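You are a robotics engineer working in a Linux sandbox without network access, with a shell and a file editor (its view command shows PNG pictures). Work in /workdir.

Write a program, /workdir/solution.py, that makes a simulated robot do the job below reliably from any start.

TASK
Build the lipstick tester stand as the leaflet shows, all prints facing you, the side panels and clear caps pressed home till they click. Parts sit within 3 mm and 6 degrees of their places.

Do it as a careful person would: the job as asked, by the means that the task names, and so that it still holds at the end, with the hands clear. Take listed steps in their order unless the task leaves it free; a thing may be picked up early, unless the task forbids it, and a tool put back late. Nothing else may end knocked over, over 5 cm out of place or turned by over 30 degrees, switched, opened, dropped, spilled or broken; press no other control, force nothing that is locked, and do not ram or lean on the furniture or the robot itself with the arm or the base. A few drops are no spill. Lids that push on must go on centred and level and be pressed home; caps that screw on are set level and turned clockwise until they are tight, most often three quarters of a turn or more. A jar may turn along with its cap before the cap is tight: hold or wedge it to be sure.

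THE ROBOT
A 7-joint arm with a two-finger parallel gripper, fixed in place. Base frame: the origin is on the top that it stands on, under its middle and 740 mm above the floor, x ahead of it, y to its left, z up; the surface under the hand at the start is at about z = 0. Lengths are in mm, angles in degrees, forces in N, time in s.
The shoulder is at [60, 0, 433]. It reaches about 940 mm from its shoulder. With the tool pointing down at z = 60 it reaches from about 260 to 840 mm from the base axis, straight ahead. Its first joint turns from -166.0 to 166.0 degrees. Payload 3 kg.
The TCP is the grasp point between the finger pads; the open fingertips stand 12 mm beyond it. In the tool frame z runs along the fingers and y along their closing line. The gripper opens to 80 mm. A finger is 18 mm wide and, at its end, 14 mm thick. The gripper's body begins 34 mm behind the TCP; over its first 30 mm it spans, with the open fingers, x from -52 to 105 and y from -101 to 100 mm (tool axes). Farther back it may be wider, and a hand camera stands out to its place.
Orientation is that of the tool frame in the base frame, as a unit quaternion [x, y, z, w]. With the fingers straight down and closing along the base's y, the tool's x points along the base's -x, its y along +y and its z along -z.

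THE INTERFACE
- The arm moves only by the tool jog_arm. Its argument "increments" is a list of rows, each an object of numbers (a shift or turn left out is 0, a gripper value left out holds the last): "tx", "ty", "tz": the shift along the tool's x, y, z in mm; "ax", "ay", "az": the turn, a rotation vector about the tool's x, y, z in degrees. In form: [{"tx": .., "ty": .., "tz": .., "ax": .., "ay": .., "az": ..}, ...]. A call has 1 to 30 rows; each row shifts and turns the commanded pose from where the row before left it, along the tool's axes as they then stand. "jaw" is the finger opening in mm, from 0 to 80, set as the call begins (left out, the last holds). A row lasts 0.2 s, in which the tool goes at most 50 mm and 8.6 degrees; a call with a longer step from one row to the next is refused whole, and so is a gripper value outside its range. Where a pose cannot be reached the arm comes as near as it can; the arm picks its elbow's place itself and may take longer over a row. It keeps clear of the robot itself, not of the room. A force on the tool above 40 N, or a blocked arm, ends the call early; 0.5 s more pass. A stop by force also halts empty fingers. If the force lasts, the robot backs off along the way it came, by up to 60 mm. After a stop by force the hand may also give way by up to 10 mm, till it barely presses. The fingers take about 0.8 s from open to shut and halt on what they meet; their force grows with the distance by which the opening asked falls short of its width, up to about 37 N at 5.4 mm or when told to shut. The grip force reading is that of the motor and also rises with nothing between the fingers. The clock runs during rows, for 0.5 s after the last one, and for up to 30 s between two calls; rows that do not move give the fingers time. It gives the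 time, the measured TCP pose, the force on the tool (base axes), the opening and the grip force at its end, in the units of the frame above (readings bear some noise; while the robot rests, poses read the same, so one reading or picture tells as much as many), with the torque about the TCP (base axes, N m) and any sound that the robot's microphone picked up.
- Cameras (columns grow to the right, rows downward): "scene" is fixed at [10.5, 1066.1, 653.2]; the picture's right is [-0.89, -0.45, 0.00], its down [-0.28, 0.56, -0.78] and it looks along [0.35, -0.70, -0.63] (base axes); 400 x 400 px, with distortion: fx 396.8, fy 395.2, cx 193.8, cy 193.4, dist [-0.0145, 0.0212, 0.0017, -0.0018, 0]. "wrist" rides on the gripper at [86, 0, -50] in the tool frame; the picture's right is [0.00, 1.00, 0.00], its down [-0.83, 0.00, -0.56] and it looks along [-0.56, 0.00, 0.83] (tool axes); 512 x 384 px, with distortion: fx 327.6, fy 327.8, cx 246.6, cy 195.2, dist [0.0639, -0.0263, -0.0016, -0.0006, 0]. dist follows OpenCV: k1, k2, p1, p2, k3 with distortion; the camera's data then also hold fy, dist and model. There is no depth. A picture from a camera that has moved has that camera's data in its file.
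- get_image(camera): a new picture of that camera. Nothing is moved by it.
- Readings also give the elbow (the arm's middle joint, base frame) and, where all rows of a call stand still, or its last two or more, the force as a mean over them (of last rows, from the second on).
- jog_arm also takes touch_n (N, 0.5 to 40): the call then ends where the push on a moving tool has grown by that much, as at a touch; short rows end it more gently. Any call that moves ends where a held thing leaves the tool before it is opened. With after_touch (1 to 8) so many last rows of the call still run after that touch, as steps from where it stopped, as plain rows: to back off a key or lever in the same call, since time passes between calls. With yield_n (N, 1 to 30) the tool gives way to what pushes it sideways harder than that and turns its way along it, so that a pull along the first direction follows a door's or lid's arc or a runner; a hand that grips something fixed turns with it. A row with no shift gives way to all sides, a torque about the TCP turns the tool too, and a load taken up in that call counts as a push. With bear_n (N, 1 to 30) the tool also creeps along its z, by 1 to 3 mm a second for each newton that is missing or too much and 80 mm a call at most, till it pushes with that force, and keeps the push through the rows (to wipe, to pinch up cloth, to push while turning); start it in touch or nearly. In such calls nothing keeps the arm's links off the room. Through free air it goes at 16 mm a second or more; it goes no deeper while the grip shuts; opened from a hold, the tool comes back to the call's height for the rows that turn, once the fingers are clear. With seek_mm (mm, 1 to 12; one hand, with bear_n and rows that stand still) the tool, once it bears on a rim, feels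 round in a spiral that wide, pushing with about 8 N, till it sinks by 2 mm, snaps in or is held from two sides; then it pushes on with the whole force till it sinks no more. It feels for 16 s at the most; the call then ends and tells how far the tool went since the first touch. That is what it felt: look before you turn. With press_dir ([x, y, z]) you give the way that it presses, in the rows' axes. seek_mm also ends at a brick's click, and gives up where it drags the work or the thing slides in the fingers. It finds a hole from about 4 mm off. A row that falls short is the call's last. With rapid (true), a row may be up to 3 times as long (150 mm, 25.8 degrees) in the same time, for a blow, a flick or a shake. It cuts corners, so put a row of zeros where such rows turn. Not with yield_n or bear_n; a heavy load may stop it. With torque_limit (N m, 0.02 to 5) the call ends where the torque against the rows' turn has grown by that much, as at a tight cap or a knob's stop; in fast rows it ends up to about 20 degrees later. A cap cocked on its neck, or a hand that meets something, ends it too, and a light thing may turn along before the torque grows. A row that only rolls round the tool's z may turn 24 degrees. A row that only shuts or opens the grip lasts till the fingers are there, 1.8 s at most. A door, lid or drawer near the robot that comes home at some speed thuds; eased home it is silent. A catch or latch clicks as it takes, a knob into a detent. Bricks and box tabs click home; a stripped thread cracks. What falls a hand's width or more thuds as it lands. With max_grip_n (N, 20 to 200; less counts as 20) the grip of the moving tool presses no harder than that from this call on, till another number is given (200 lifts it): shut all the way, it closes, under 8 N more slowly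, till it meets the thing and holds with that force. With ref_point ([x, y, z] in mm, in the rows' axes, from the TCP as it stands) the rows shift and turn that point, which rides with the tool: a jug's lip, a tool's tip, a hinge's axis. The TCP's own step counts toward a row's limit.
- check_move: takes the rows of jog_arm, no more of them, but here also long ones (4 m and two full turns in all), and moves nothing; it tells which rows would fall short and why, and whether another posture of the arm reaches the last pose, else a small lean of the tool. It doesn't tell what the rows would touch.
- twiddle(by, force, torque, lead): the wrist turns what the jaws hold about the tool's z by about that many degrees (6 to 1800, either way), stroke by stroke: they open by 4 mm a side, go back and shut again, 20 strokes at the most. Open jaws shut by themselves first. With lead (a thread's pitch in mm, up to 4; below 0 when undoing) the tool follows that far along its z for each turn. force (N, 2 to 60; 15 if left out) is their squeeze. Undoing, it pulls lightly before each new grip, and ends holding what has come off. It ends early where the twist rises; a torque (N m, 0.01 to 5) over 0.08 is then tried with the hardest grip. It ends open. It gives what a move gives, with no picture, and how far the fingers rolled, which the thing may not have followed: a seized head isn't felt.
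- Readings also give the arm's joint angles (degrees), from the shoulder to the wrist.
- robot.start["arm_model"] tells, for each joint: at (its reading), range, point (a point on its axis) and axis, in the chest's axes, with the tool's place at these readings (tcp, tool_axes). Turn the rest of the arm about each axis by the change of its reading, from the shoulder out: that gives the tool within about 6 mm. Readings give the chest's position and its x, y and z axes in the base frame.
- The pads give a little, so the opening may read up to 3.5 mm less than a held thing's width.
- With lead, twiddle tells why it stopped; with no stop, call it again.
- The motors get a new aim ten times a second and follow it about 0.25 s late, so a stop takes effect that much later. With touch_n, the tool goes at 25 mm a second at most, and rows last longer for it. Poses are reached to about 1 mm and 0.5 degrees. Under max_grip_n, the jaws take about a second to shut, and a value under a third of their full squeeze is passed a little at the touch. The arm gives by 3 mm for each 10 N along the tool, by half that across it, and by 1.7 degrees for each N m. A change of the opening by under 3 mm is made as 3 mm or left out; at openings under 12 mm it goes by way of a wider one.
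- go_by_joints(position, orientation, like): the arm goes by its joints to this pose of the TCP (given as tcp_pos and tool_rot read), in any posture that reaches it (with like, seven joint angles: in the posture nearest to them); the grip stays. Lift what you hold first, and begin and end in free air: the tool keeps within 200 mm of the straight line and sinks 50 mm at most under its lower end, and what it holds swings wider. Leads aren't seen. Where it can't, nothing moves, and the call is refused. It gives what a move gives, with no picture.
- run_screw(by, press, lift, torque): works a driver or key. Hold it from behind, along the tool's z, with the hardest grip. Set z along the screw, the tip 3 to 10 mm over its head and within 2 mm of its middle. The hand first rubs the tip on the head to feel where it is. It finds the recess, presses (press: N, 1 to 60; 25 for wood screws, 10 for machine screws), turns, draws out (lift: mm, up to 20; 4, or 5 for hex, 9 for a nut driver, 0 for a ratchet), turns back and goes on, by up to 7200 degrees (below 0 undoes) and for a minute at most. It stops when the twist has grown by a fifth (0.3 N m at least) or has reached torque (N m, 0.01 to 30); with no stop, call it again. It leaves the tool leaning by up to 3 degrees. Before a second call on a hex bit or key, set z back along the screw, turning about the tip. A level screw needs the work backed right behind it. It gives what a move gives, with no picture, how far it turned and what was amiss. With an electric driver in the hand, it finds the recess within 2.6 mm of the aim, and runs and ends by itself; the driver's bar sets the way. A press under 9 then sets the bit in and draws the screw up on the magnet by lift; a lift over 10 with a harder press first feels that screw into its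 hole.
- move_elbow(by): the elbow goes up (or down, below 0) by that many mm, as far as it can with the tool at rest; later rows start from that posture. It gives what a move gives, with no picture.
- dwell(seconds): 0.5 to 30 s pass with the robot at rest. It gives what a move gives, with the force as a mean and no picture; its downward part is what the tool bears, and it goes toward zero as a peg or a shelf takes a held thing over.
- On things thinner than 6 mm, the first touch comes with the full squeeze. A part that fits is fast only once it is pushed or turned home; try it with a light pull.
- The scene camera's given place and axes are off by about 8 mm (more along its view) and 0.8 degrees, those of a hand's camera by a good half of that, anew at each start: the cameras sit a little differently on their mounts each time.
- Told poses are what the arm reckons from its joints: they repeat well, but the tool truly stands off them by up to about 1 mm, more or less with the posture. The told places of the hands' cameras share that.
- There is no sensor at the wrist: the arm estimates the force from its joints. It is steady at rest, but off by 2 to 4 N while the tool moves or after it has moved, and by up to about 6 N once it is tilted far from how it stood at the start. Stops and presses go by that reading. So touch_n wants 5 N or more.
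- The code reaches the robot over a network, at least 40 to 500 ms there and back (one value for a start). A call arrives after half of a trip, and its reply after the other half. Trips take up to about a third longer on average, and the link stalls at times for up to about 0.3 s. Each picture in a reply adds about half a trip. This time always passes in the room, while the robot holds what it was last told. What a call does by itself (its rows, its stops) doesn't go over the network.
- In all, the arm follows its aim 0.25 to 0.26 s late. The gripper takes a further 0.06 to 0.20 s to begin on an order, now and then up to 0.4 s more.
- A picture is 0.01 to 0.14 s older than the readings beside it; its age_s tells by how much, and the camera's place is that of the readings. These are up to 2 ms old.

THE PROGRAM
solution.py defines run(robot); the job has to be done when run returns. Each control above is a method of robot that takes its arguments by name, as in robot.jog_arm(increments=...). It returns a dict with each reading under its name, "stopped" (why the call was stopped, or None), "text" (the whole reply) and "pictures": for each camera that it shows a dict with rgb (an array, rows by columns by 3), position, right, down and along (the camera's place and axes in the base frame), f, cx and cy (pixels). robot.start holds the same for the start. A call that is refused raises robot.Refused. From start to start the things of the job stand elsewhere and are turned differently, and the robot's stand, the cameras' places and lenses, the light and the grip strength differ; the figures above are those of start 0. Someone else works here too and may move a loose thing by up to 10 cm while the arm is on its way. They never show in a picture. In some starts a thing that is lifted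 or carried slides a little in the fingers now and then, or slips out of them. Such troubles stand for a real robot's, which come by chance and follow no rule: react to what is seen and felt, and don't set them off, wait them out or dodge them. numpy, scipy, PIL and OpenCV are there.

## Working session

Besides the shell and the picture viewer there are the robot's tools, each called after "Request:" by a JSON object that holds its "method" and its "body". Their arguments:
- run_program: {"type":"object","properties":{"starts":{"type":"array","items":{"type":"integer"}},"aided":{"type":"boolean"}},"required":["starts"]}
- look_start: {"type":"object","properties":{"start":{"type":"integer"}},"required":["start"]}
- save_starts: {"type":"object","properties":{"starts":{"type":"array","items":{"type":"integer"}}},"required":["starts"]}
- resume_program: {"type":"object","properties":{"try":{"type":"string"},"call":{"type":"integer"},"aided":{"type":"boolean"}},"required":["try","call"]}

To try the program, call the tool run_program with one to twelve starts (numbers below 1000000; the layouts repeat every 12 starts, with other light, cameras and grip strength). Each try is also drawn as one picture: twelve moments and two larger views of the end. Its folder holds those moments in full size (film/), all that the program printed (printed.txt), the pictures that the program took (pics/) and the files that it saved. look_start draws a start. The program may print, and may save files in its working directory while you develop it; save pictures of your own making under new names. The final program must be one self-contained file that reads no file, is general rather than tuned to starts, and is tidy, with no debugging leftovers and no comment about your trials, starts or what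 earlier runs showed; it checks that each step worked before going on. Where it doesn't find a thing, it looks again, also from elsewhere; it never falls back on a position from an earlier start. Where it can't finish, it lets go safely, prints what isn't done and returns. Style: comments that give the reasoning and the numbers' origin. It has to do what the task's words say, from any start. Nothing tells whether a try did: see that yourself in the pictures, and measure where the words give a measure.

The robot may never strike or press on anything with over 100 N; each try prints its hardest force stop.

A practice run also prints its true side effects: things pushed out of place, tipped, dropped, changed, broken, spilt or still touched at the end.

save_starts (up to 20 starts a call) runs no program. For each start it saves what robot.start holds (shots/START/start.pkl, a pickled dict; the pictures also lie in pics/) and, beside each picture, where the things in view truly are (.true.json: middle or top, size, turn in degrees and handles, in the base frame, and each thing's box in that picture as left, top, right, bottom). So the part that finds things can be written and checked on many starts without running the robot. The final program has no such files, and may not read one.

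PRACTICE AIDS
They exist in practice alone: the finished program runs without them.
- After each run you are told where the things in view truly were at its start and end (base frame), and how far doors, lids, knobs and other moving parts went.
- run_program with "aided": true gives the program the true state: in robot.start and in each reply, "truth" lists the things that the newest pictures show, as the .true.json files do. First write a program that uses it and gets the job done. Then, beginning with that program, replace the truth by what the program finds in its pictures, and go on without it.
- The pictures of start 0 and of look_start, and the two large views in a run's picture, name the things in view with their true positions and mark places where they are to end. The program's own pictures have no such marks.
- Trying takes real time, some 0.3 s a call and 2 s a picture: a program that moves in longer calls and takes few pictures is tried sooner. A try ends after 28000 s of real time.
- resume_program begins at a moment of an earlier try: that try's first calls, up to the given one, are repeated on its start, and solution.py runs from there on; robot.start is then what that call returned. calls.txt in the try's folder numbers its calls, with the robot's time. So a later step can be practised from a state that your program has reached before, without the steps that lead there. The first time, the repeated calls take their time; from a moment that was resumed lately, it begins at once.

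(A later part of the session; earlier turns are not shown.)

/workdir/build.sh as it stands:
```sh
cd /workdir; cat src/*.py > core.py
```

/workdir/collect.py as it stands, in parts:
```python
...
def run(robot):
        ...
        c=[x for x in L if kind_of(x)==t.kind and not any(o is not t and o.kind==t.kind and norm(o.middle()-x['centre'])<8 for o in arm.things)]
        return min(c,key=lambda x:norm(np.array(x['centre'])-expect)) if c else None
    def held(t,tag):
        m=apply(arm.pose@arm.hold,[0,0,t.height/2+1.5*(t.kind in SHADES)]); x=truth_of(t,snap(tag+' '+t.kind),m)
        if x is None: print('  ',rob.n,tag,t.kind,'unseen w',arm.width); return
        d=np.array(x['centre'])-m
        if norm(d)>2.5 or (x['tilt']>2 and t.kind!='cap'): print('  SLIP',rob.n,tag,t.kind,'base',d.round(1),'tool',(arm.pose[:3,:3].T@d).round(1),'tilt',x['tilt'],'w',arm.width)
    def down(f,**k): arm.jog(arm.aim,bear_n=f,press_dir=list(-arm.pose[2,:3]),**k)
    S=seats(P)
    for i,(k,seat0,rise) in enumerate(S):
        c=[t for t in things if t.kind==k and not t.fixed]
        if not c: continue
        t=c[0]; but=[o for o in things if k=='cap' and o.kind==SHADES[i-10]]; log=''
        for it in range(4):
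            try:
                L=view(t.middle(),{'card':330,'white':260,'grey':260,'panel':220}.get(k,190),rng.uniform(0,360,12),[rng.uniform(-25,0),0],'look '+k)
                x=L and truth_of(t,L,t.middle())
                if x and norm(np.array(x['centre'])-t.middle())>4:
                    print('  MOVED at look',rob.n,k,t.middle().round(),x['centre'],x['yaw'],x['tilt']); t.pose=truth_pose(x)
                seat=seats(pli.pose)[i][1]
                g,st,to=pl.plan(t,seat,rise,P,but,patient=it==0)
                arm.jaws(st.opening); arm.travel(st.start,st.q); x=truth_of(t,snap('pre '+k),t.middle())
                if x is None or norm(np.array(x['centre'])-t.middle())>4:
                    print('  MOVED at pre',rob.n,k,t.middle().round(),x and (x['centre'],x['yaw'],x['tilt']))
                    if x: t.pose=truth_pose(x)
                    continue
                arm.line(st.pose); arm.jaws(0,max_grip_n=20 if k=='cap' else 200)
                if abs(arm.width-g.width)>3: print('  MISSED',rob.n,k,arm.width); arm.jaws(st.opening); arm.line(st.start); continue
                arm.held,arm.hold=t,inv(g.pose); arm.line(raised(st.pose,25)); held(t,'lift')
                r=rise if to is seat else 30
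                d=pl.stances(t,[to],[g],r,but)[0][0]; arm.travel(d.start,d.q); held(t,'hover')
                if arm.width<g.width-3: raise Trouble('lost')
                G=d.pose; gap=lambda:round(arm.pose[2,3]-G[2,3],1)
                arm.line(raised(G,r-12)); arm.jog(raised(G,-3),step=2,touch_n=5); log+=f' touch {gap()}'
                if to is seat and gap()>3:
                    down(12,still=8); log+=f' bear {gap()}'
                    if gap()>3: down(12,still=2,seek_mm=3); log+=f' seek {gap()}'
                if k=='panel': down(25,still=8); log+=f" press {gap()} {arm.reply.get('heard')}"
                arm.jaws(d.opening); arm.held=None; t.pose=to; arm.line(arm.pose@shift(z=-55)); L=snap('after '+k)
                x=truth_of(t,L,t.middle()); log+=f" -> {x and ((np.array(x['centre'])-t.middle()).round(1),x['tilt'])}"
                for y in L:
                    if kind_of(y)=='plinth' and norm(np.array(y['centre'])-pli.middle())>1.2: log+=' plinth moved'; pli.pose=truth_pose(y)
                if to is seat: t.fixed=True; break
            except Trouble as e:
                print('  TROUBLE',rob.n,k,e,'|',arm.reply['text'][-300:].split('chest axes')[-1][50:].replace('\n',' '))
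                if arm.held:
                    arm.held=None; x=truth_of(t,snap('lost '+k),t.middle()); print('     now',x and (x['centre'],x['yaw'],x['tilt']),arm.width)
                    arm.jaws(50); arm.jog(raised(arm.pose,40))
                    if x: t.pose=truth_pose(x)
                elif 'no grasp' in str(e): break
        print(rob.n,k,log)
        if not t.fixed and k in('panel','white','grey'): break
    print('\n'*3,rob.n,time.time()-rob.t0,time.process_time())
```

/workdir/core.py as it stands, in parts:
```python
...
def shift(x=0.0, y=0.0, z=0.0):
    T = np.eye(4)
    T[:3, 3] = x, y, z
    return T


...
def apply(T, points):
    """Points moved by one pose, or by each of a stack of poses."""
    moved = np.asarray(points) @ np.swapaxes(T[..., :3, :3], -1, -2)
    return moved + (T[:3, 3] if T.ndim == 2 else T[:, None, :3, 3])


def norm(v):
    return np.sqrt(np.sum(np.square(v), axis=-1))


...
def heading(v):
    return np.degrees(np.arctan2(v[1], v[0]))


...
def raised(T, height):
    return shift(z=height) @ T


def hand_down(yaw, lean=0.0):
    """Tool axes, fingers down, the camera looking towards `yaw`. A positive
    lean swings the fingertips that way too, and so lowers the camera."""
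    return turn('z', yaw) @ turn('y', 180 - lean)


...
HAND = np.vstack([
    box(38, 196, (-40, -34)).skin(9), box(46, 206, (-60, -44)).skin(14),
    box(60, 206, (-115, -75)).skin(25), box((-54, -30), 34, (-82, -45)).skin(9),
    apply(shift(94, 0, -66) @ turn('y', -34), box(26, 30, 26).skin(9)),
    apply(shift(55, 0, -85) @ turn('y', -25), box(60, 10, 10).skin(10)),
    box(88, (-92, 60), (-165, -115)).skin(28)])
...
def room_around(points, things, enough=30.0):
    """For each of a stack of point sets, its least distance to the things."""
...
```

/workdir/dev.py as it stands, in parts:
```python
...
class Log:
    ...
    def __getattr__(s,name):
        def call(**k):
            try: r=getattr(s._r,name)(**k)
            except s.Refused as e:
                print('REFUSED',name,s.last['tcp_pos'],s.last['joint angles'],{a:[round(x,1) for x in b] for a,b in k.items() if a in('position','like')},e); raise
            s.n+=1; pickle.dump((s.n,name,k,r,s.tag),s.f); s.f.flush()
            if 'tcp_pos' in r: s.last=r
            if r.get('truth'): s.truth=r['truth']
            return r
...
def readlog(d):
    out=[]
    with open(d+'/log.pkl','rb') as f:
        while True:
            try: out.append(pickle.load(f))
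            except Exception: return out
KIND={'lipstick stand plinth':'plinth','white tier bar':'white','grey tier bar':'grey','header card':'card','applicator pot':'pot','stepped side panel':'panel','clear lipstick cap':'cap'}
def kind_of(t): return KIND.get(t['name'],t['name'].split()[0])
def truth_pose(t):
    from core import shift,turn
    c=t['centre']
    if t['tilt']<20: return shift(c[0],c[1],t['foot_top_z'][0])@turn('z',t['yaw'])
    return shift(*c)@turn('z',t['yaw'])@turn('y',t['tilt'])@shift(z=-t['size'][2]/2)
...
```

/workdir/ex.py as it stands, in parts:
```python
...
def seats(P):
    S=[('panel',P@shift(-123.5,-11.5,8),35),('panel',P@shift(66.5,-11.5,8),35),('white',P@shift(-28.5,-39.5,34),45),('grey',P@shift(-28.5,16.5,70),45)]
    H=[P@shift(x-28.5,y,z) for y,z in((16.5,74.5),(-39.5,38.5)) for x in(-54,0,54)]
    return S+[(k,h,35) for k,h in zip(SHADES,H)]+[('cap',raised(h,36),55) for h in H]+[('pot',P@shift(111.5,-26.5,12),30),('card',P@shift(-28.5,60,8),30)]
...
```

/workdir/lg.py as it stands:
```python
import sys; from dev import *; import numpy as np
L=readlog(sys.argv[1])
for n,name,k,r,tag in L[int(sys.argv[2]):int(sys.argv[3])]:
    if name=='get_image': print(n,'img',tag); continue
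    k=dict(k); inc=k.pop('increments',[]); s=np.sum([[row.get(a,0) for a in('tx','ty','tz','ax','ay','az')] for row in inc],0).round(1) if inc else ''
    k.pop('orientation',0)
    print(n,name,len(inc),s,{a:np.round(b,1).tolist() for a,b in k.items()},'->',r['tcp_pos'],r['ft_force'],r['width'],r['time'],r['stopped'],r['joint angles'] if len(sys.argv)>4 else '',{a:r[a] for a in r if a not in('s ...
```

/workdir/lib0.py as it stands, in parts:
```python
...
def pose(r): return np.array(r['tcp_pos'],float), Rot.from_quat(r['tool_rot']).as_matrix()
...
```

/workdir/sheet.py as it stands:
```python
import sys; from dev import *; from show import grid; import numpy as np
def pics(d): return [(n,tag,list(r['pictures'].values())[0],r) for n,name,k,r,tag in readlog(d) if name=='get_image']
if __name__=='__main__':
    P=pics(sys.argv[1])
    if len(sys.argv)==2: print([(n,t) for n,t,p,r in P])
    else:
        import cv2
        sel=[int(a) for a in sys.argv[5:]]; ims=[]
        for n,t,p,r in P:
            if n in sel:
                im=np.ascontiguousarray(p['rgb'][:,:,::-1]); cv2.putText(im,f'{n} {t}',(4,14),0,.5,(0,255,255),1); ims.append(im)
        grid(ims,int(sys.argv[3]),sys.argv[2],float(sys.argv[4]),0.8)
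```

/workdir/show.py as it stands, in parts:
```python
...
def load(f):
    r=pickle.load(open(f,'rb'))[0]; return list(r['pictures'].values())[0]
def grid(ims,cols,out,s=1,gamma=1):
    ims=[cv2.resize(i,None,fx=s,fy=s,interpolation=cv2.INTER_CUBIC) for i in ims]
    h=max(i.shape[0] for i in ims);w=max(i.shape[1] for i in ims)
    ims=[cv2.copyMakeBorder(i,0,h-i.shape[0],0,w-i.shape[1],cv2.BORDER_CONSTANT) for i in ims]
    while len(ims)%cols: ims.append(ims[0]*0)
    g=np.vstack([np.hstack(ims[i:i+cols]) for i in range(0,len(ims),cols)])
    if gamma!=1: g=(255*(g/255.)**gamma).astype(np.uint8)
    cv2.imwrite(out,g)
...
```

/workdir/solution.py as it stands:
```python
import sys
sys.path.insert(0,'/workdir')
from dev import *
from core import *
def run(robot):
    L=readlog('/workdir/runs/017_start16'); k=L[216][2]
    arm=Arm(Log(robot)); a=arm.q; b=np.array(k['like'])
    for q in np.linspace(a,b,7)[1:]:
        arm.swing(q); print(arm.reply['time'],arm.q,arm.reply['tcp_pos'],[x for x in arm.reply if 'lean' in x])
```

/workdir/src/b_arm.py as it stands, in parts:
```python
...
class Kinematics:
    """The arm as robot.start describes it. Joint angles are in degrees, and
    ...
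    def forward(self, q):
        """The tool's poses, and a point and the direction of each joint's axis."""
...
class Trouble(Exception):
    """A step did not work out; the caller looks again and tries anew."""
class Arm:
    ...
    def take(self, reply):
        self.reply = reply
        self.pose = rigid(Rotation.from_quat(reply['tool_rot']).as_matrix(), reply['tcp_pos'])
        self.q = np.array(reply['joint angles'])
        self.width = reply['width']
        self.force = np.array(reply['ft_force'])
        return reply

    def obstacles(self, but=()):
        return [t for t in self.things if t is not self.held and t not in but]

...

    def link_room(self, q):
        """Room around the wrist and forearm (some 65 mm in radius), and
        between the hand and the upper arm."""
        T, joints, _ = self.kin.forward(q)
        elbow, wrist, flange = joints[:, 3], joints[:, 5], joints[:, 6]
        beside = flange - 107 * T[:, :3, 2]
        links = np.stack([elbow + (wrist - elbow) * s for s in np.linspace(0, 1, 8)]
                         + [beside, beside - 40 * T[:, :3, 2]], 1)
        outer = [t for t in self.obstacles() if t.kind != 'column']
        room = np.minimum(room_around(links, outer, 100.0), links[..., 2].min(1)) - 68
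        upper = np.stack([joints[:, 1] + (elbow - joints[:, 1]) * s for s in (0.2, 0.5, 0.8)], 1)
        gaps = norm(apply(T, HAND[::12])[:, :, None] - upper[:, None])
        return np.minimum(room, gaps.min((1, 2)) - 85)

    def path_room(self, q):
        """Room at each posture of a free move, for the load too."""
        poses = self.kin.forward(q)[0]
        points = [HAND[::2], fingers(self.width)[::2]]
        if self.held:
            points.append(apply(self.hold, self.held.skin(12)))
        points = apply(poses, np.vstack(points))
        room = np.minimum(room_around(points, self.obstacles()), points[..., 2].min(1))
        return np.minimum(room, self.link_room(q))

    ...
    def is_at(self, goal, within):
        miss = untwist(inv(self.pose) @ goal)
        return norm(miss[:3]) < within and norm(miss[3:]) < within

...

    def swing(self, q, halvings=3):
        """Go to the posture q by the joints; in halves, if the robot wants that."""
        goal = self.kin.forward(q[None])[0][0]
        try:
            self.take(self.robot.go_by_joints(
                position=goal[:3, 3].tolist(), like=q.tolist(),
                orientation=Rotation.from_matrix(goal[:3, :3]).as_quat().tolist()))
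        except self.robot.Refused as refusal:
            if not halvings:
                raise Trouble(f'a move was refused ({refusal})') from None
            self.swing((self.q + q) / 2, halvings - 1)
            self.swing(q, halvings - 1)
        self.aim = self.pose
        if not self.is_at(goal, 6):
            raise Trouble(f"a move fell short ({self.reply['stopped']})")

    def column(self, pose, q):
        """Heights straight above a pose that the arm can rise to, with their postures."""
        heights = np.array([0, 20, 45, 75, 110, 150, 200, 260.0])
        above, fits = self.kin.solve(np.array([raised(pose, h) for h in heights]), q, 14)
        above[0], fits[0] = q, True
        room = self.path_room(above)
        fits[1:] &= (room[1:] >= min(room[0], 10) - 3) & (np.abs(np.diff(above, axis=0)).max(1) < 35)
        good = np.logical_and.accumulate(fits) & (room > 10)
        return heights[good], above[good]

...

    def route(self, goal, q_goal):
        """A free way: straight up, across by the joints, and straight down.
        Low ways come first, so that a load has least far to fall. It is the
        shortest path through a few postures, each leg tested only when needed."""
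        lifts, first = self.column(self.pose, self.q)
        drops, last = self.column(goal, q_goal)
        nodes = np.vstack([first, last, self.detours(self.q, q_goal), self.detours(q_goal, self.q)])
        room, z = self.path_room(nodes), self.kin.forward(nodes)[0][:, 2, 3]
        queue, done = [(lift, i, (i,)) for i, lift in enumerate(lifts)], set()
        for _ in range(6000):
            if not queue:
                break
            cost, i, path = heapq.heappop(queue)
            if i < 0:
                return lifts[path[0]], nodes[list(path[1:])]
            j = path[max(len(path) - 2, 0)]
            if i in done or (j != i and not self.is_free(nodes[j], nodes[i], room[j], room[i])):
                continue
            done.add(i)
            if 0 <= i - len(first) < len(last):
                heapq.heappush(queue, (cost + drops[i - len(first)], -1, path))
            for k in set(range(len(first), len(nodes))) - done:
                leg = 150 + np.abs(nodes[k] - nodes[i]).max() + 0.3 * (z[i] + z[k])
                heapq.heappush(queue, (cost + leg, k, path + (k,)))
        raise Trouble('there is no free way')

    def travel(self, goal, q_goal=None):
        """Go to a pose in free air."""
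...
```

View /workdir/v/a.png

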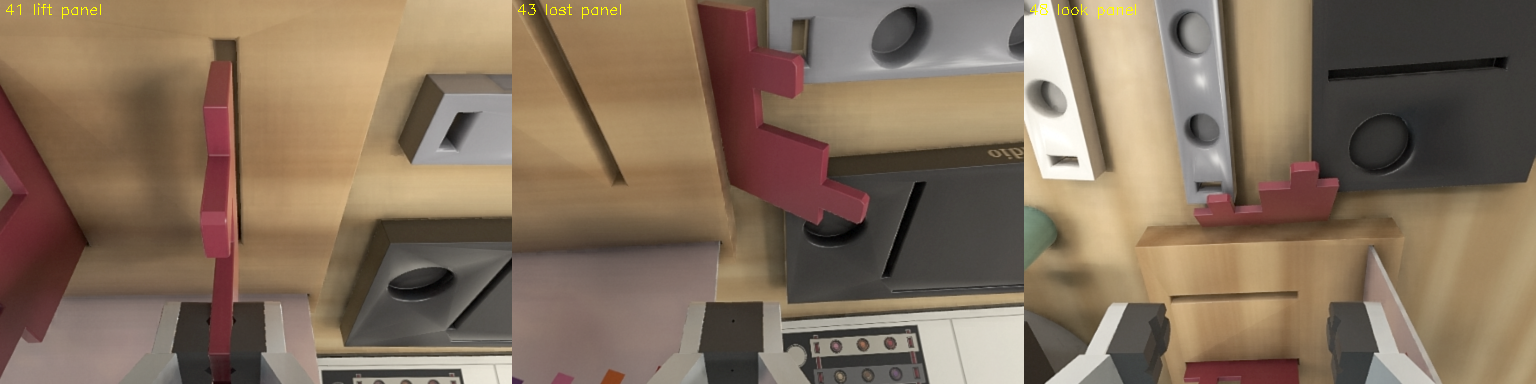

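```bash
cd /workdir && python - <<'E'
s=open('src/b_arm.py').read()
a=s.index('    def link_room'); b=s.index('    def path_room')
s=s[:a]+'''    def link_room(self, q):
        """Room around the forearm and wrist, as balls 62 mm in radius (they
        bulge by 75 mm along the sixth axis), and between hand and upper arm."""
        T, joints, axes = self.kin.forward(q)
        elbow, wrist, flange = joints[:, 3], joints[:, 5], joints[:, 6]
        balls = [elbow + (wrist - elbow) * s for s in np.linspace(0, 1, 7)]
        balls += [wrist + 75 * axes[:, 5], wrist + 65 * axes[:, 5] + (elbow - wrist) / 4]
        balls = np.stack(balls + [flange - back * T[:, :3, 2] for back in (60, 107, 135)], 1)
        outer = [t for t in self.obstacles() if t.kind != 'column']
        room = np.minimum(room_around(balls, outer, 100.0), balls[..., 2].min(1)) - 62
        upper = np.stack([joints[:, 1] + (elbow - joints[:, 1]) * s for s in (0.2, 0.5, 0.8)], 1)
        gaps = norm(apply(T, HAND[::12])[:, :, None] - upper[:, None])
        return np.minimum(room, gaps.min((1, 2)) - 85)

'''+s[b:]
a=s.index('    def swing'); b=s.index('    def column')
s=s[:a]+'''    def swing(self, q, longest=50.0):
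        """Go to the posture q by the joints. Over a long leg the robot may
        choose a way of its own, so no joint turns by more than `longest`."""
        for stop in np.linspace(self.q, q, int(np.abs(q - self.q).max() / longest) + 2)[1:]:
            goal = self.kin.forward(stop[None])[0][0]
            try:
                self.take(self.robot.go_by_joints(
                    position=goal[:3, 3].tolist(), like=stop.tolist(),
                    orientation=Rotation.from_matrix(goal[:3, :3]).as_quat().tolist()))
            except self.robot.Refused as refusal:
                if longest < 10:
                    raise Trouble(f'a move was refused ({refusal})') from None
                self.swing(stop, longest / 2)
            self.aim = self.pose
            if self.reply['stopped'] or not self.is_at(goal, 6):
                raise Trouble(f"a move fell short ({self.reply['stopped']})")

'''+s[b:]
s=s.replace('''                heapq.heappush(queue, (cost + leg, k, path + (k,)))
        raise Trouble('there is no free way')''','''                heapq.heappush(queue, (cost + leg, k, path + (k,)))
        if not tries:
            raise Trouble('there is no free way')
        return self.route(goal, q_goal, tries - 1)''').replace("def route(self, goal, q_goal):","def route(self, goal, q_goal, tries=3):")
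open('src/b_arm.py','w').write(s)
s=open('collect.py').read()
s=s.replace("        if not c: continue\n","        if not c or k=='cap': continue\n")
s=s.replace("seat=seats(pli.pose)[i][1]","seat=t.pose.copy() if broken else seats(pli.pose)[i][1]")
s=s.replace("r=rise if to is seat else 30","r=rise if to is seat else 30\n                if broken: arm.travel(raised(P,260)@hand_down(heading(-arm.pose[:3,0])))")
s=s.replace("if not t.fixed and k in('panel','white','grey'): break","if not t.fixed and k in('panel','white','grey'): broken=True; t.fixed=True")
s=s.replace("    S=seats(P)\n","    S=seats(P); broken=False\n").replace("if k=='panel': down","if k=='panel' and not broken: down")
s=s.replace("        print(rob.n,k,log)","        open('steps.txt','a').write(f'{rob.n} {k} {log}\\n')").replace("print('\\n'*3,rob.n","print(rob.n")
s=s.replace("if x: t.pose=truth_pose(x)\n                elif","t.pose=shift(0,0,-500); break\n                elif").replace("print('  TROUBLE',rob.n,k,e,'|',arm.reply['text'][-300:].split('chest axes')[-1][50:].replace('\\n',' '))","print('  TROUBLE',rob.n,k,str(e)[:50])")
open('collect.py','w').write(s)
s=open('dev.py').read()
s=s.replace("            if 'tcp_pos' in r: s.last=r","            if 'tcp_pos' in r: s.last=r\n            if 'leant' in r['text']: print('LEANT',s.n,[a for a in r if 'leant' in a])")
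s=s.replace("'clear lipstick cap':'cap'}","'clear lipstick cap':'cap','lipstick rack':'tray'}")
open('dev.py','w').write(s)
E
sh build.sh; cp collect.py solution.py; python - <<'E'
from core import *; from dev import *
k=Kinematics(pickle.load(open('shots/0/start.pkl','rb'))); print(k.forward(np.array([[0,0,0,90,0,90,0.]]))[2][0].round(2))
E
```

```text
[[ 0.  0.  1.]
 [ 0.  1.  0.]
 [-0.  0.  1.]
 [ 0.  1. -0.]
 [ 1.  0.  0.]
 [ 0.  1.  0.]
 [ 0.  0. -1.]]
```

Request:
{"method": "run_program", "body": {"starts": [17,18,19,20,21,22,23,24], "aided": true}}

```text
start 17: the program ran to its end; ended at 493 s after 347 calls; force stops 4, the hardest at 40 N; side effects: none; picture: runs/020_start17/film.png
truly, at the start (base frame, mm): lipstick stand plinth middle [409.0, 342.0, 10.0], turned -94.0 degrees; white tier bar middle [127.0, 394.0, 9.0], turned -141.0 degrees; ruby tester lipstick middle [473.0, 538.0, 38.0], turned -27.0 degrees; coral tester lipstick middle [555.0, 627.0, 38.0], turned -56.0 degrees; peony tester lipstick middle [359.0, 718.0, 38.0], turned -172.0 degrees; grey tier bar middle [269.0, 364.0, 9.0], turned -91.0 degrees; violet tester lipstick middle [480.0, 693.0, 38.0], turned -4.0 degrees; cocoa tester lipstick middle [204.0, 510.0, 38.0], turned -68.0 degrees; sand tester lipstick middle [511.0, 634.0, 38.0], turned 22.0 degrees; header card middle [432.0, 70.0, 104.0], turned -83.0 degrees; applicator pot middle [172.0, 248.0, 27.0], turned 54.0 degrees; stepped side panel middle [321.0, 97.0, 58.0], turned -83.0 degrees; stepped side panel middle [331.0, 17.0, 58.0], turned -83.0 degrees; clear lipstick cap middle [424.0, 577.0, 11.0], turned 95.0 degrees; clear lipstick cap middle [215.0, 732.0, 11.0], turned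 85.0 degrees; clear lipstick cap middle [269.0, 714.0, 11.0], turned 53.0 degrees
truly, at the end (base frame, mm): lipstick stand plinth middle [408.0, 342.0, 10.0], turned -94.0 degrees; white tier bar middle [371.0, 374.0, 43.0], turned -94.0 degrees; ruby tester lipstick middle [375.0, 429.0, 76.0], turned 26.0 degrees; coral tester lipstick middle [555.0, 627.0, 38.0], turned -56.0 degrees; peony tester lipstick middle [367.0, 319.0, 76.0], turned -64.0 degrees; grey tier bar middle [427.0, 370.0, 79.0], turned -94.0 degrees; violet tester lipstick middle [431.0, 425.0, 112.0], turned 146.0 degrees; cocoa tester lipstick middle [427.0, 370.0, 112.0], turned -124.0 degrees; sand tester lipstick middle [422.0, 315.0, 112.0], turned -139.0 degrees; header card middle [470.0, 366.0, 106.0], turned -94.0 degrees; applicator pot middle [374.0, 233.0, 37.0], turned -49.0 degrees; stepped side panel middle [405.0, 466.0, 50.0], turned -94.0 degrees; stepped side panel middle [392.0, 277.0, 50.0], turned -94.0 degrees; clear lipstick cap middle [424.0, 577.0, 11.0], turned 95.0 degrees; clear lipstick cap middle [215.0, 732.0, 11.0], turned 85.0 degrees; clear lipstick cap middle [269.0, 714.0, 11.0], turned 53.0 degrees
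no view survey
  MOVED at pre 109 white [127. 394.   9.] ([61.0, 371.0, 9.0], -141.0, 0)
  TROUBLE 249 coral a move fell short (the force on the tool passed it
  TROUBLE 256 coral a move fell short (stopped in row 2: the force on 
  TROUBLE 262 coral a move fell short (stopped in row 2: the force on 
  TROUBLE 275 coral a move fell short (stopped in row 2: the force on 
347 596.5726661682129 72.329536949

start 18: the program ran to its end; ended at 522 s after 349 calls; force stops 0; side effects: none; picture: runs/020_start18/film.png
truly, at the start (base frame, mm): lipstick stand plinth middle [500.0, 33.0, 10.0], turned -135.0 degrees; white tier bar middle [398.0, 180.0, 9.0], turned -139.0 degrees; ruby tester lipstick middle [248.0, 182.0, 38.0], turned -3.0 degrees; coral tester lipstick middle [680.0, 154.0, 38.0], turned 99.0 degrees; peony tester lipstick middle [851.0, 152.0, 38.0], turned 9.0 degrees; grey tier bar middle [421.0, 121.0, 9.0], turned 44.0 degrees; violet tester lipstick middle [803.0, 226.0, 38.0], turned 98.0 degrees; cocoa tester lipstick middle [727.0, 331.0, 38.0], turned -37.0 degrees; sand tester lipstick middle [744.0, 214.0, 38.0], turned -45.0 degrees; header card middle [325.0, -186.0, 104.0], turned -140.0 degrees; applicator pot middle [210.0, 53.0, 27.0], turned 3.0 degrees; stepped side panel middle [287.0, -78.0, 58.0], turned -140.0 degrees; stepped side panel middle [226.0, -130.0, 58.0], turned -140.0 degrees; clear lipstick cap middle [364.0, 347.0, 11.0], turned -21.0 degrees; clear lipstick cap middle [546.0, 488.0, 11.0], turned -132.0 degrees; clear lipstick cap middle [430.0, 430.0, 11.0], turned -56.0 degrees
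truly, at the end (base frame, mm): lipstick stand plinth middle [499.0, 34.0, 10.0], turned -135.0 degrees; white tier bar middle [491.0, 82.0, 43.0], turned -135.0 degrees; ruby tester lipstick middle [529.0, 122.0, 76.0], turned 44.0 degrees; coral tester lipstick middle [491.0, 83.0, 76.0], turned -120.0 degrees; peony tester lipstick middle [452.0, 44.0, 76.0], turned 0.0 degrees; grey tier bar middle [531.0, 43.0, 79.0], turned -135.0 degrees; violet tester lipstick middle [570.0, 81.0, 112.0], turned -91.0 degrees; cocoa tester lipstick middle [531.0, 43.0, 112.0], turned -30.0 degrees; sand tester lipstick middle [493.0, 4.0, 112.0], turned -120.0 degrees; header card middle [565.0, 9.0, 106.0], turned -135.0 degrees; applicator pot middle [401.0, -26.0, 37.0], turned -149.0 degrees; stepped side panel middle [577.0, 130.0, 50.0], turned -135.0 degrees; stepped side panel middle [443.0, -5.0, 50.0], turned -135.0 degrees; clear lipstick cap middle [364.0, 347.0, 11.0], turned -21.0 degrees; clear lipstick cap middle [546.0, 488.0, 11.0], turned -132.0 degrees; clear lipstick cap middle [430.0, 430.0, 11.0], turned -56.0 degrees
no view survey
  SLIP 141 hover grey base [-0.4 -0.4 -3.8] tool [0.5 0.  3.8] tilt 0 w 33.3
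349 629.2864096164703 63.966079667

start 19: the program ran to its end; ended at 543 s after 355 calls; force stops 0; side effects: none; picture: runs/020_start19/film.png
truly, at the start (base frame, mm): lipstick stand plinth middle [334.0, -370.0, 10.0], turned -180.0 degrees; white tier bar middle [363.0, -180.0, 9.0], turned 177.0 degrees; ruby tester lipstick middle [716.0, -413.0, 38.0], turned 45.0 degrees; coral tester lipstick middle [505.0, -468.0, 38.0], turned 179.0 degrees; peony tester lipstick middle [665.0, -546.0, 38.0], turned 161.0 degrees; grey tier bar middle [338.0, -258.0, 9.0], turned 179.0 degrees; violet tester lipstick middle [706.0, -140.0, 38.0], turned -160.0 degrees; cocoa tester lipstick middle [728.0, -191.0, 38.0], turned 140.0 degrees; sand tester lipstick middle [464.0, -108.0, 38.0], turned -170.0 degrees; header card middle [43.0, -389.0, 104.0], turned 180.0 degrees; applicator pot middle [181.0, -100.0, 27.0], turned 122.0 degrees; stepped side panel middle [83.0, -282.0, 58.0], turned 180.0 degrees; stepped side panel middle [3.0, -282.0, 58.0], turned 180.0 degrees; clear lipstick cap middle [262.0, -129.0, 11.0], turned -170.0 degrees; clear lipstick cap middle [725.0, -337.0, 11.0], turned 113.0 degrees; clear lipstick cap middle [614.0, -81.0, 11.0], turned 132.0 degrees
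truly, at the end (base frame, mm): lipstick stand plinth middle [334.0, -370.0, 10.0], turned -180.0 degrees; white tier bar middle [363.0, -330.0, 43.0], turned -180.0 degrees; ruby tester lipstick middle [418.0, -329.0, 76.0], turned 165.0 degrees; coral tester lipstick middle [363.0, -330.0, 76.0], turned 0.0 degrees; peony tester lipstick middle [308.0, -330.0, 76.0], turned 135.0 degrees; grey tier bar middle [363.0, -386.0, 79.0], turned -180.0 degrees; violet tester lipstick middle [417.0, -386.0, 112.0], turned 0.0 degrees; cocoa tester lipstick middle [363.0, -387.0, 112.0], turned -74.0 degrees; sand tester lipstick middle [308.0, -387.0, 112.0], turned 15.0 degrees; header card middle [362.0, -428.0, 106.0], turned -180.0 degrees; applicator pot middle [223.0, -343.0, 37.0], turned 76.0 degrees; stepped side panel middle [457.0, -357.0, 50.0], turned -180.0 degrees; stepped side panel middle [267.0, -358.0, 50.0], turned -180.0 degrees; clear lipstick cap middle [262.0, -129.0, 11.0], turned -170.0 degrees; clear lipstick cap middle [725.0, -337.0, 11.0], turned 113.0 degrees; clear lipstick cap middle [614.0, -81.0, 11.0], turned 132.0 degrees
no view survey
355 619.7288799285889 70.783569284

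start 20: the program ran to its end; ended at 482 s after 343 calls; force stops 0; side effects: none; picture: runs/020_start20/film.png
truly, at the start (base frame, mm): lipstick stand plinth middle [574.0, 61.0, 10.0], turned -132.0 degrees; white tier bar middle [348.0, 247.0, 9.0], turned -64.0 degrees; ruby tester lipstick middle [799.0, 150.0, 38.0], turned -147.0 degrees; coral tester lipstick middle [873.0, 215.0, 38.0], turned 163.0 degrees; peony tester lipstick middle [735.0, 74.0, 38.0], turned -136.0 degrees; grey tier bar middle [244.0, 83.0, 9.0], turned 34.0 degrees; violet tester lipstick middle [437.0, 108.0, 38.0], turned -81.0 degrees; cocoa tester lipstick middle [498.0, 392.0, 38.0], turned 115.0 degrees; sand tester lipstick middle [520.0, 222.0, 38.0], turned 37.0 degrees; header card middle [406.0, -155.0, 104.0], turned -139.0 degrees; applicator pot middle [496.0, -224.0, 27.0], turned -2.0 degrees; stepped side panel middle [366.0, -48.0, 58.0], turned -139.0 degrees; stepped side panel middle [306.0, -101.0, 58.0], turned -139.0 degrees; clear lipstick cap middle [499.0, 160.0, 11.0], turned -117.0 degrees; clear lipstick cap middle [730.0, 271.0, 27.0], turned -135.0 degrees; clear lipstick cap middle [553.0, 296.0, 11.0], turned 154.0 degrees
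truly, at the end (base frame, mm): lipstick stand plinth middle [574.0, 61.0, 10.0], turned -132.0 degrees; white tier bar middle [565.0, 109.0, 43.0], turned -132.0 degrees; ruby tester lipstick middle [601.0, 150.0, 76.0], turned -72.0 degrees; coral tester lipstick middle [565.0, 109.0, 76.0], turned 123.0 degrees; peony tester lipstick middle [528.0, 69.0, 76.0], turned -56.0 degrees; grey tier bar middle [606.0, 72.0, 79.0], turned -132.0 degrees; violet tester lipstick middle [643.0, 112.0, 112.0], turned -11.0 degrees; cocoa tester lipstick middle [606.0, 72.0, 112.0], turned 78.0 degrees; sand tester lipstick middle [569.0, 32.0, 112.0], turned 93.0 degrees; header card middle [638.0, 42.0, 106.0], turned -132.0 degrees; stepped side panel middle [648.0, 161.0, 50.0], turned -132.0 degrees; stepped side panel middle [521.0, 20.0, 50.0], turned -132.0 degrees; clear lipstick cap middle [499.0, 160.0, 11.0], turned -117.0 degrees; clear lipstick cap middle [730.0, 271.0, 27.0], turned -135.0 degrees; clear lipstick cap middle [553.0, 296.0, 11.0], turned 154.0 degrees; clear lipstick cap middle [819.0, 363.0, 11.0], turned 121.0 degrees
no view look pot
  TROUBLE 318 pot no grasp has room
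343 595.8057301044464 70.124243284

start 21: the program ran to its end; ended at 484 s after 320 calls; force stops 0; side effects: none; picture: runs/020_start21/film.png
truly, at the start (base frame, mm): lipstick stand plinth middle [447.0, -331.0, 10.0], turned 180.0 degrees; white tier bar middle [418.0, -118.0, 9.0], turned 178.0 degrees; ruby tester lipstick middle [693.0, -38.0, 38.0], turned 80.0 degrees; coral tester lipstick middle [622.0, -156.0, 38.0], turned -180.0 degrees; peony tester lipstick middle [467.0, -28.0, 38.0], turned -63.0 degrees; grey tier bar middle [396.0, -199.0, 9.0], turned 173.0 degrees; violet tester lipstick middle [551.0, -179.0, 38.0], turned -73.0 degrees; cocoa tester lipstick middle [603.0, -204.0, 38.0], turned -25.0 degrees; sand tester lipstick middle [689.0, -405.0, 38.0], turned -99.0 degrees; header card middle [138.0, -390.0, 104.0], turned 179.0 degrees; applicator pot middle [261.0, -25.0, 27.0], turned -179.0 degrees; stepped side panel middle [180.0, -284.0, 58.0], turned 179.0 degrees; stepped side panel middle [100.0, -282.0, 58.0], turned 179.0 degrees; clear lipstick cap middle [815.0, -264.0, 11.0], turned -125.0 degrees; clear lipstick cap middle [567.0, -444.0, 11.0], turned 7.0 degrees; clear lipstick cap middle [629.0, -391.0, 11.0], turned -32.0 degrees
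truly, at the end (base frame, mm): lipstick stand plinth middle [446.0, -331.0, 10.0], turned -180.0 degrees; white tier bar middle [475.0, -291.0, 44.0], turned -179.0 degrees; ruby tester lipstick middle [531.0, -290.0, 76.0], turned 121.0 degrees; coral tester lipstick middle [475.0, -290.0, 76.0], turned -59.0 degrees; peony tester lipstick middle [420.0, -291.0, 77.0], turned 74.0 degrees; grey tier bar middle [475.0, -347.0, 80.0], turned -180.0 degrees; violet tester lipstick middle [531.0, -347.0, 112.0], turned -61.0 degrees; cocoa tester lipstick middle [475.0, -347.0, 112.0], turned -30.0 degrees; sand tester lipstick middle [421.0, -347.0, 113.0], turned -120.0 degrees; header card middle [474.0, -389.0, 106.0], turned -180.0 degrees; applicator pot middle [269.0, -314.0, 20.0], turned 92.0 degrees; stepped side panel middle [569.0, -318.0, 50.0], turned 180.0 degrees; stepped side panel middle [380.0, -319.0, 51.0], turned -180.0 degrees; clear lipstick cap middle [815.0, -264.0, 11.0], turned -125.0 degrees; clear lipstick cap middle [567.0, -444.0, 11.0], turned 7.0 degrees; clear lipstick cap middle [629.0, -391.0, 11.0], turned -32.0 degrees
  SLIP 292 lift pot base [  0.7  -1.2 -23.9] tool [ 5.2  0.7 23.3] tilt 0 w 40.7
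  TROUBLE 295 pot a move fell short (the held thing left the tool; t
     now ([269.0, -313.0, 20.0], 92.0, 89) 1.7
320 603.0681591033936 57.695598764

start 22: the program ran to its end; ended at 515 s after 345 calls; force stops 0; side effects: none; picture: runs/020_start22/film.png
truly, at the start (base frame, mm): lipstick stand plinth middle [501.0, -29.0, 10.0], turned -137.0 degrees; white tier bar middle [233.0, 122.0, 9.0], turned -128.0 degrees; ruby tester lipstick middle [734.0, 120.0, 38.0], turned 172.0 degrees; coral tester lipstick middle [476.0, 179.0, 38.0], turned 65.0 degrees; peony tester lipstick middle [635.0, -49.0, 38.0], turned -54.0 degrees; grey tier bar middle [419.0, 49.0, 9.0], turned -133.0 degrees; violet tester lipstick middle [511.0, 211.0, 38.0], turned 90.0 degrees; cocoa tester lipstick middle [563.0, 351.0, 38.0], turned 93.0 degrees; sand tester lipstick middle [824.0, 88.0, 38.0], turned 85.0 degrees; header card middle [354.0, -259.0, 104.0], turned -126.0 degrees; applicator pot middle [254.0, -8.0, 27.0], turned -150.0 degrees; stepped side panel middle [291.0, -164.0, 58.0], turned -126.0 degrees; stepped side panel middle [244.0, -229.0, 58.0], turned -126.0 degrees; clear lipstick cap middle [688.0, 64.0, 11.0], turned -144.0 degrees; clear lipstick cap middle [644.0, 418.0, 11.0], turned -169.0 degrees; clear lipstick cap middle [372.0, 252.0, 11.0], turned 46.0 degrees
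truly, at the end (base frame, mm): lipstick stand plinth middle [501.0, -29.0, 10.0], turned -137.0 degrees; white tier bar middle [249.0, 188.0, 9.0], turned -130.0 degrees; ruby tester lipstick middle [733.0, 121.0, 38.0], turned -180.0 degrees; coral tester lipstick middle [477.0, 179.0, 38.0], turned 65.0 degrees; peony tester lipstick middle [635.0, -49.0, 38.0], turned -54.0 degrees; grey tier bar middle [420.0, 48.0, 9.0], turned -132.0 degrees; violet tester lipstick middle [512.0, 212.0, 38.0], turned 75.0 degrees; cocoa tester lipstick middle [562.0, 351.0, 38.0], turned 92.0 degrees; sand tester lipstick middle [824.0, 87.0, 38.0], turned 85.0 degrees; header card middle [354.0, -259.0, 104.0], turned -126.0 degrees; applicator pot middle [296.0, -9.0, 20.0], turned -99.0 degrees; stepped side panel middle [583.0, 64.0, 51.0], turned -137.0 degrees; stepped side panel middle [444.0, -66.0, 50.0], turned -137.0 degrees; clear lipstick cap middle [688.0, 64.0, 11.0], turned -144.0 degrees; clear lipstick cap middle [644.0, 418.0, 11.0], turned -169.0 degrees; clear lipstick cap middle [372.0, 252.0, 11.0], turned 46.0 degrees
no view survey
  MOVED at pre 109 white [233. 122.   9.] ([245.0, 190.0, 9.0], -127.0, 0)
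  TROUBLE 121 white a move fell short (stopped in row 1: the held thin
     now ([249.0, 188.0, 9.0], -130.0, 0) 0.0
  TROUBLE 236 ruby a pose is out of reach
     now ([733.0, 119.0, 63.0], 172.0, 1) 15.0
  TROUBLE 311 pot a pose is out of reach
     now ([255.0, -8.0, 52.0], -150.0, 0) 39.6
345 581.9086196422577 68.646393617

start 23: the program ran to its end; ended at 609 s after 348 calls; force stops 0; side effects: none; picture: runs/020_start23/film.png
truly, at the start (base frame, mm): lipstick stand plinth middle [371.0, 341.0, 10.0], turned -88.0 degrees; white tier bar middle [230.0, 285.0, 9.0], turned -98.0 degrees; ruby tester lipstick middle [54.0, 499.0, 38.0], turned -105.0 degrees; coral tester lipstick middle [480.0, 723.0, 38.0], turned -117.0 degrees; peony tester lipstick middle [514.0, 681.0, 38.0], turned -8.0 degrees; grey tier bar middle [89.0, 289.0, 9.0], turned -93.0 degrees; violet tester lipstick middle [445.0, 530.0, 38.0], turned 55.0 degrees; cocoa tester lipstick middle [179.0, 706.0, 38.0], turned -72.0 degrees; sand tester lipstick middle [378.0, 516.0, 38.0], turned 67.0 degrees; header card middle [461.0, 80.0, 104.0], turned -92.0 degrees; applicator pot middle [181.0, 463.0, 27.0], turned -13.0 degrees; stepped side panel middle [355.0, 123.0, 58.0], turned -92.0 degrees; stepped side panel middle [353.0, 43.0, 58.0], turned -92.0 degrees; clear lipstick cap middle [314.0, 695.0, 10.0], turned 91.0 degrees; clear lipstick cap middle [250.0, 438.0, 11.0], turned -160.0 degrees; clear lipstick cap middle [237.0, 714.0, 11.0], turned -54.0 degrees
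truly, at the end (base frame, mm): lipstick stand plinth middle [371.0, 341.0, 10.0], turned -88.0 degrees; white tier bar middle [330.0, 368.0, 43.0], turned -88.0 degrees; ruby tester lipstick middle [55.0, 497.0, 38.0], turned -104.0 degrees; coral tester lipstick middle [480.0, 723.0, 38.0], turned -116.0 degrees; peony tester lipstick middle [515.0, 682.0, 38.0], turned -8.0 degrees; grey tier bar middle [90.0, 289.0, 9.0], turned -93.0 degrees; violet tester lipstick middle [445.0, 530.0, 38.0], turned 55.0 degrees; cocoa tester lipstick middle [180.0, 707.0, 38.0], turned -72.0 degrees; sand tester lipstick middle [379.0, 516.0, 38.0], turned 67.0 degrees; header card middle [460.0, 80.0, 104.0], turned -92.0 degrees; applicator pot middle [182.0, 463.0, 27.0], turned -12.0 degrees; stepped side panel middle [354.0, 464.0, 50.0], turned -88.0 degrees; stepped side panel middle [362.0, 274.0, 50.0], turned -88.0 degrees; clear lipstick cap middle [314.0, 695.0, 10.0], turned 91.0 degrees; clear lipstick cap middle [250.0, 438.0, 11.0], turned -160.0 degrees; clear lipstick cap middle [237.0, 714.0, 11.0], turned -54.0 degrees
no view survey
  TROUBLE 133 grey there is no free way
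     now ([90.0, 289.0, 34.0], -93.0, 0) 33.6
348 648.6490271091461 69.516986009

start 24: the program ran to its end; ended at 557 s after 349 calls; force stops 0; side effects: none; picture: runs/020_start24/film.png
truly, at the start (base frame, mm): lipstick stand plinth middle [381.0, 347.0, 10.0], turned -90.0 degrees; white tier bar middle [198.0, 327.0, 9.0], turned -88.0 degrees; ruby tester lipstick middle [164.0, 555.0, 38.0], turned 131.0 degrees; coral tester lipstick middle [135.0, 652.0, 38.0], turned 151.0 degrees; peony tester lipstick middle [482.0, 523.0, 38.0], turned -24.0 degrees; grey tier bar middle [255.0, 350.0, 9.0], turned -90.0 degrees; violet tester lipstick middle [76.0, 707.0, 38.0], turned 88.0 degrees; cocoa tester lipstick middle [434.0, 535.0, 38.0], turned 35.0 degrees; sand tester lipstick middle [280.0, 711.0, 38.0], turned -133.0 degrees; header card middle [383.0, 53.0, 104.0], turned -91.0 degrees; applicator pot middle [141.0, 489.0, 27.0], turned 25.0 degrees; stepped side panel middle [277.0, 96.0, 58.0], turned -91.0 degrees; stepped side panel middle [275.0, 16.0, 58.0], turned -91.0 degrees; clear lipstick cap middle [130.0, 401.0, 11.0], turned 172.0 degrees; clear lipstick cap middle [482.0, 402.0, 11.0], turned -71.0 degrees; clear lipstick cap middle [534.0, 572.0, 11.0], turned -161.0 degrees
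truly, at the end (base frame, mm): lipstick stand plinth middle [380.0, 347.0, 10.0], turned -90.0 degrees; white tier bar middle [341.0, 376.0, 43.0], turned -90.0 degrees; ruby tester lipstick middle [342.0, 431.0, 76.0], turned -150.0 degrees; coral tester lipstick middle [341.0, 376.0, 76.0], turned -89.0 degrees; peony tester lipstick middle [341.0, 321.0, 76.0], turned 14.0 degrees; grey tier bar middle [397.0, 376.0, 79.0], turned -90.0 degrees; violet tester lipstick middle [397.0, 430.0, 112.0], turned -119.0 degrees; cocoa tester lipstick middle [397.0, 376.0, 112.0], turned -134.0 degrees; sand tester lipstick middle [397.0, 321.0, 112.0], turned 31.0 degrees; header card middle [442.0, 375.0, 106.0], turned -90.0 degrees; applicator pot middle [354.0, 235.0, 37.0], turned -60.0 degrees; stepped side panel middle [368.0, 470.0, 50.0], turned -90.0 degrees; stepped side panel middle [368.0, 280.0, 50.0], turned -90.0 degrees; clear lipstick cap middle [130.0, 401.0, 11.0], turned 172.0 degrees; clear lipstick cap middle [482.0, 402.0, 11.0], turned -71.0 degrees; clear lipstick cap middle [534.0, 572.0, 11.0], turned -161.0 degrees
no view survey
349 637.9966006278992 67.260220092
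```

```bash
cd /workdir
python lg.py runs/020_start17 240 252 q | cut -c1-250;  python sheet.py runs/020_start17 | tr ')' '\n' | grep -E "coral|survey" | tr '\n' ' '; python sheet.py runs/020_start20 | tr ')' '\n' | grep -E "survey" | tr '\n' ' '
```

```text
240 jog_arm 14 [ 0.  0. 26.  0.  0.  0.] {'touch_n': 5} -> [375.1, 428.0, 87.8] [-1.2, 1.0, -1.4] 15.0 346.8 stopped in row 14: the force on the tool changed by as much as was asked; the commanded pose now lies on the row's line, as far along as the 
241 jog_arm 2 [0. 0. 0. 0. 0. 0.] {'jaw': 28.0} -> [375.1, 428.0, 87.8] [-1.2, 1.0, -2.1] 28.2 348.0 None [54.4, 36.3, -0.6, 126.8, 1.9, 17.0, -108.8] {}
242 jog_arm 2 [  0.   0. -55.   0.   0.   0.] {} -> [375.0, 427.1, 142.5] [1.6, 2.2, -3.8] 28.2 349.1 None [53.9, 27.9, -0.3, 129.8, 0.9, 22.4, -108.0] {}
243 img after ruby
244 jog_arm 2 [ -0.2   0.9 -44.7   0.    0.    0.1] {} -> [375.4, 425.9, 187.9] [1.7, 0.6, -2.2] 28.2 352.6 None [53.3, 21.3, 0.1, 131.1, 0.3, 27.6, -107.7] {}
245 go_by_joints 0  {'position': [536.1, 615.3, 142.0], 'like': [52.0, 56.3, -0.0, 82.4, -22.2, 21.0, -140.4]} -> [535.9, 615.4, 142.4] [0.0, 0.3, -3.5] 28.2 354.8 None [51.3, 56.3, 1.0, 82.3, -23.4, 21.5, -140.0] {}
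246 jog_arm 1 [ 0.   0.2  0.4 -0.   0.1  0.2] {} -> [536.3, 615.3, 142.1] [0.8, 1.6, -3.2] 28.2 355.7 None [51.5, 56.3, 0.7, 82.2, -23.4, 21.5, -139.4] {}
247 img look coral
248 jog_arm 2 [ 0. -0.  0.  0.  0.  0.] {'jaw': 28.0} -> [536.2, 615.3, 142.1] [0.8, 1.3, -3.4] 28.2 357.5 None [51.5, 56.3, 0.7, 82.2, -23.4, 21.5, -139.4] {}
249 go_by_joints 0  {'position': [548.7, 619.8, 105.2], 'like': [51.8, 66.6, -0.0, 64.4, -0.8, 39.1, -176.7]} -> [551.1, 616.3, 120.8] [0.1, 1.8, -2.5] 28.2 359.2 the force on the tool passed its limit at 40 N (the readings are from after the stop); 
250 jog_arm 2 [ -4.1  -8.7 -24.   -2.    6.5  11.9] {} -> [536.2, 617.2, 142.4] [-0.8, 0.1, -2.6] 28.2 360.5 None [57.2, 56.7, -5.6, 81.5, -13.9, 22.5, -141.7] {'stops so far': '1, the hardest at 40 N'}
251 img look coral
, (21, 'survey' , (25, 'survey' , (28, 'survey' , (31, 'survey' , (34, 'survey' , (247, 'look coral' , (251, 'look coral' , (255, 'pre coral' , (258, 'look coral' , (261, 'pre coral' , (268, 'look coral' , (274, 'pre coral' , (22, 'survey' , (25, 'survey' , (28, 'survey' , (32, 'survey' , (35, 'survey' , (38, 'survey' 
```

```bash
cd /workdir && python - <<'E'
from sheet import *; import cv2
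ims=[]
for d,ns in(('020_start17',(31,34,247,255)),('020_start20',(22,38)),('020_start23',(21,22,23,24,25,26,27,28))):
    for n,t,p,r in pics('runs/'+d):
        if n in ns: ims.append(np.ascontiguousarray(p['rgb'][:,:,::-1])); cv2.putText(ims[-1],f'{d[4:]} {n} {t}',(4,14),0,.5,(0,255,255),1)
ims.insert(4,np.ascontiguousarray(readlog('runs/020_start17')[0][3]['pictures']['scene']['rgb'][:,:,::-1]))
grid(ims[:9],3,'v/a.png',1,.8)
E
```

```text
(no output)
```

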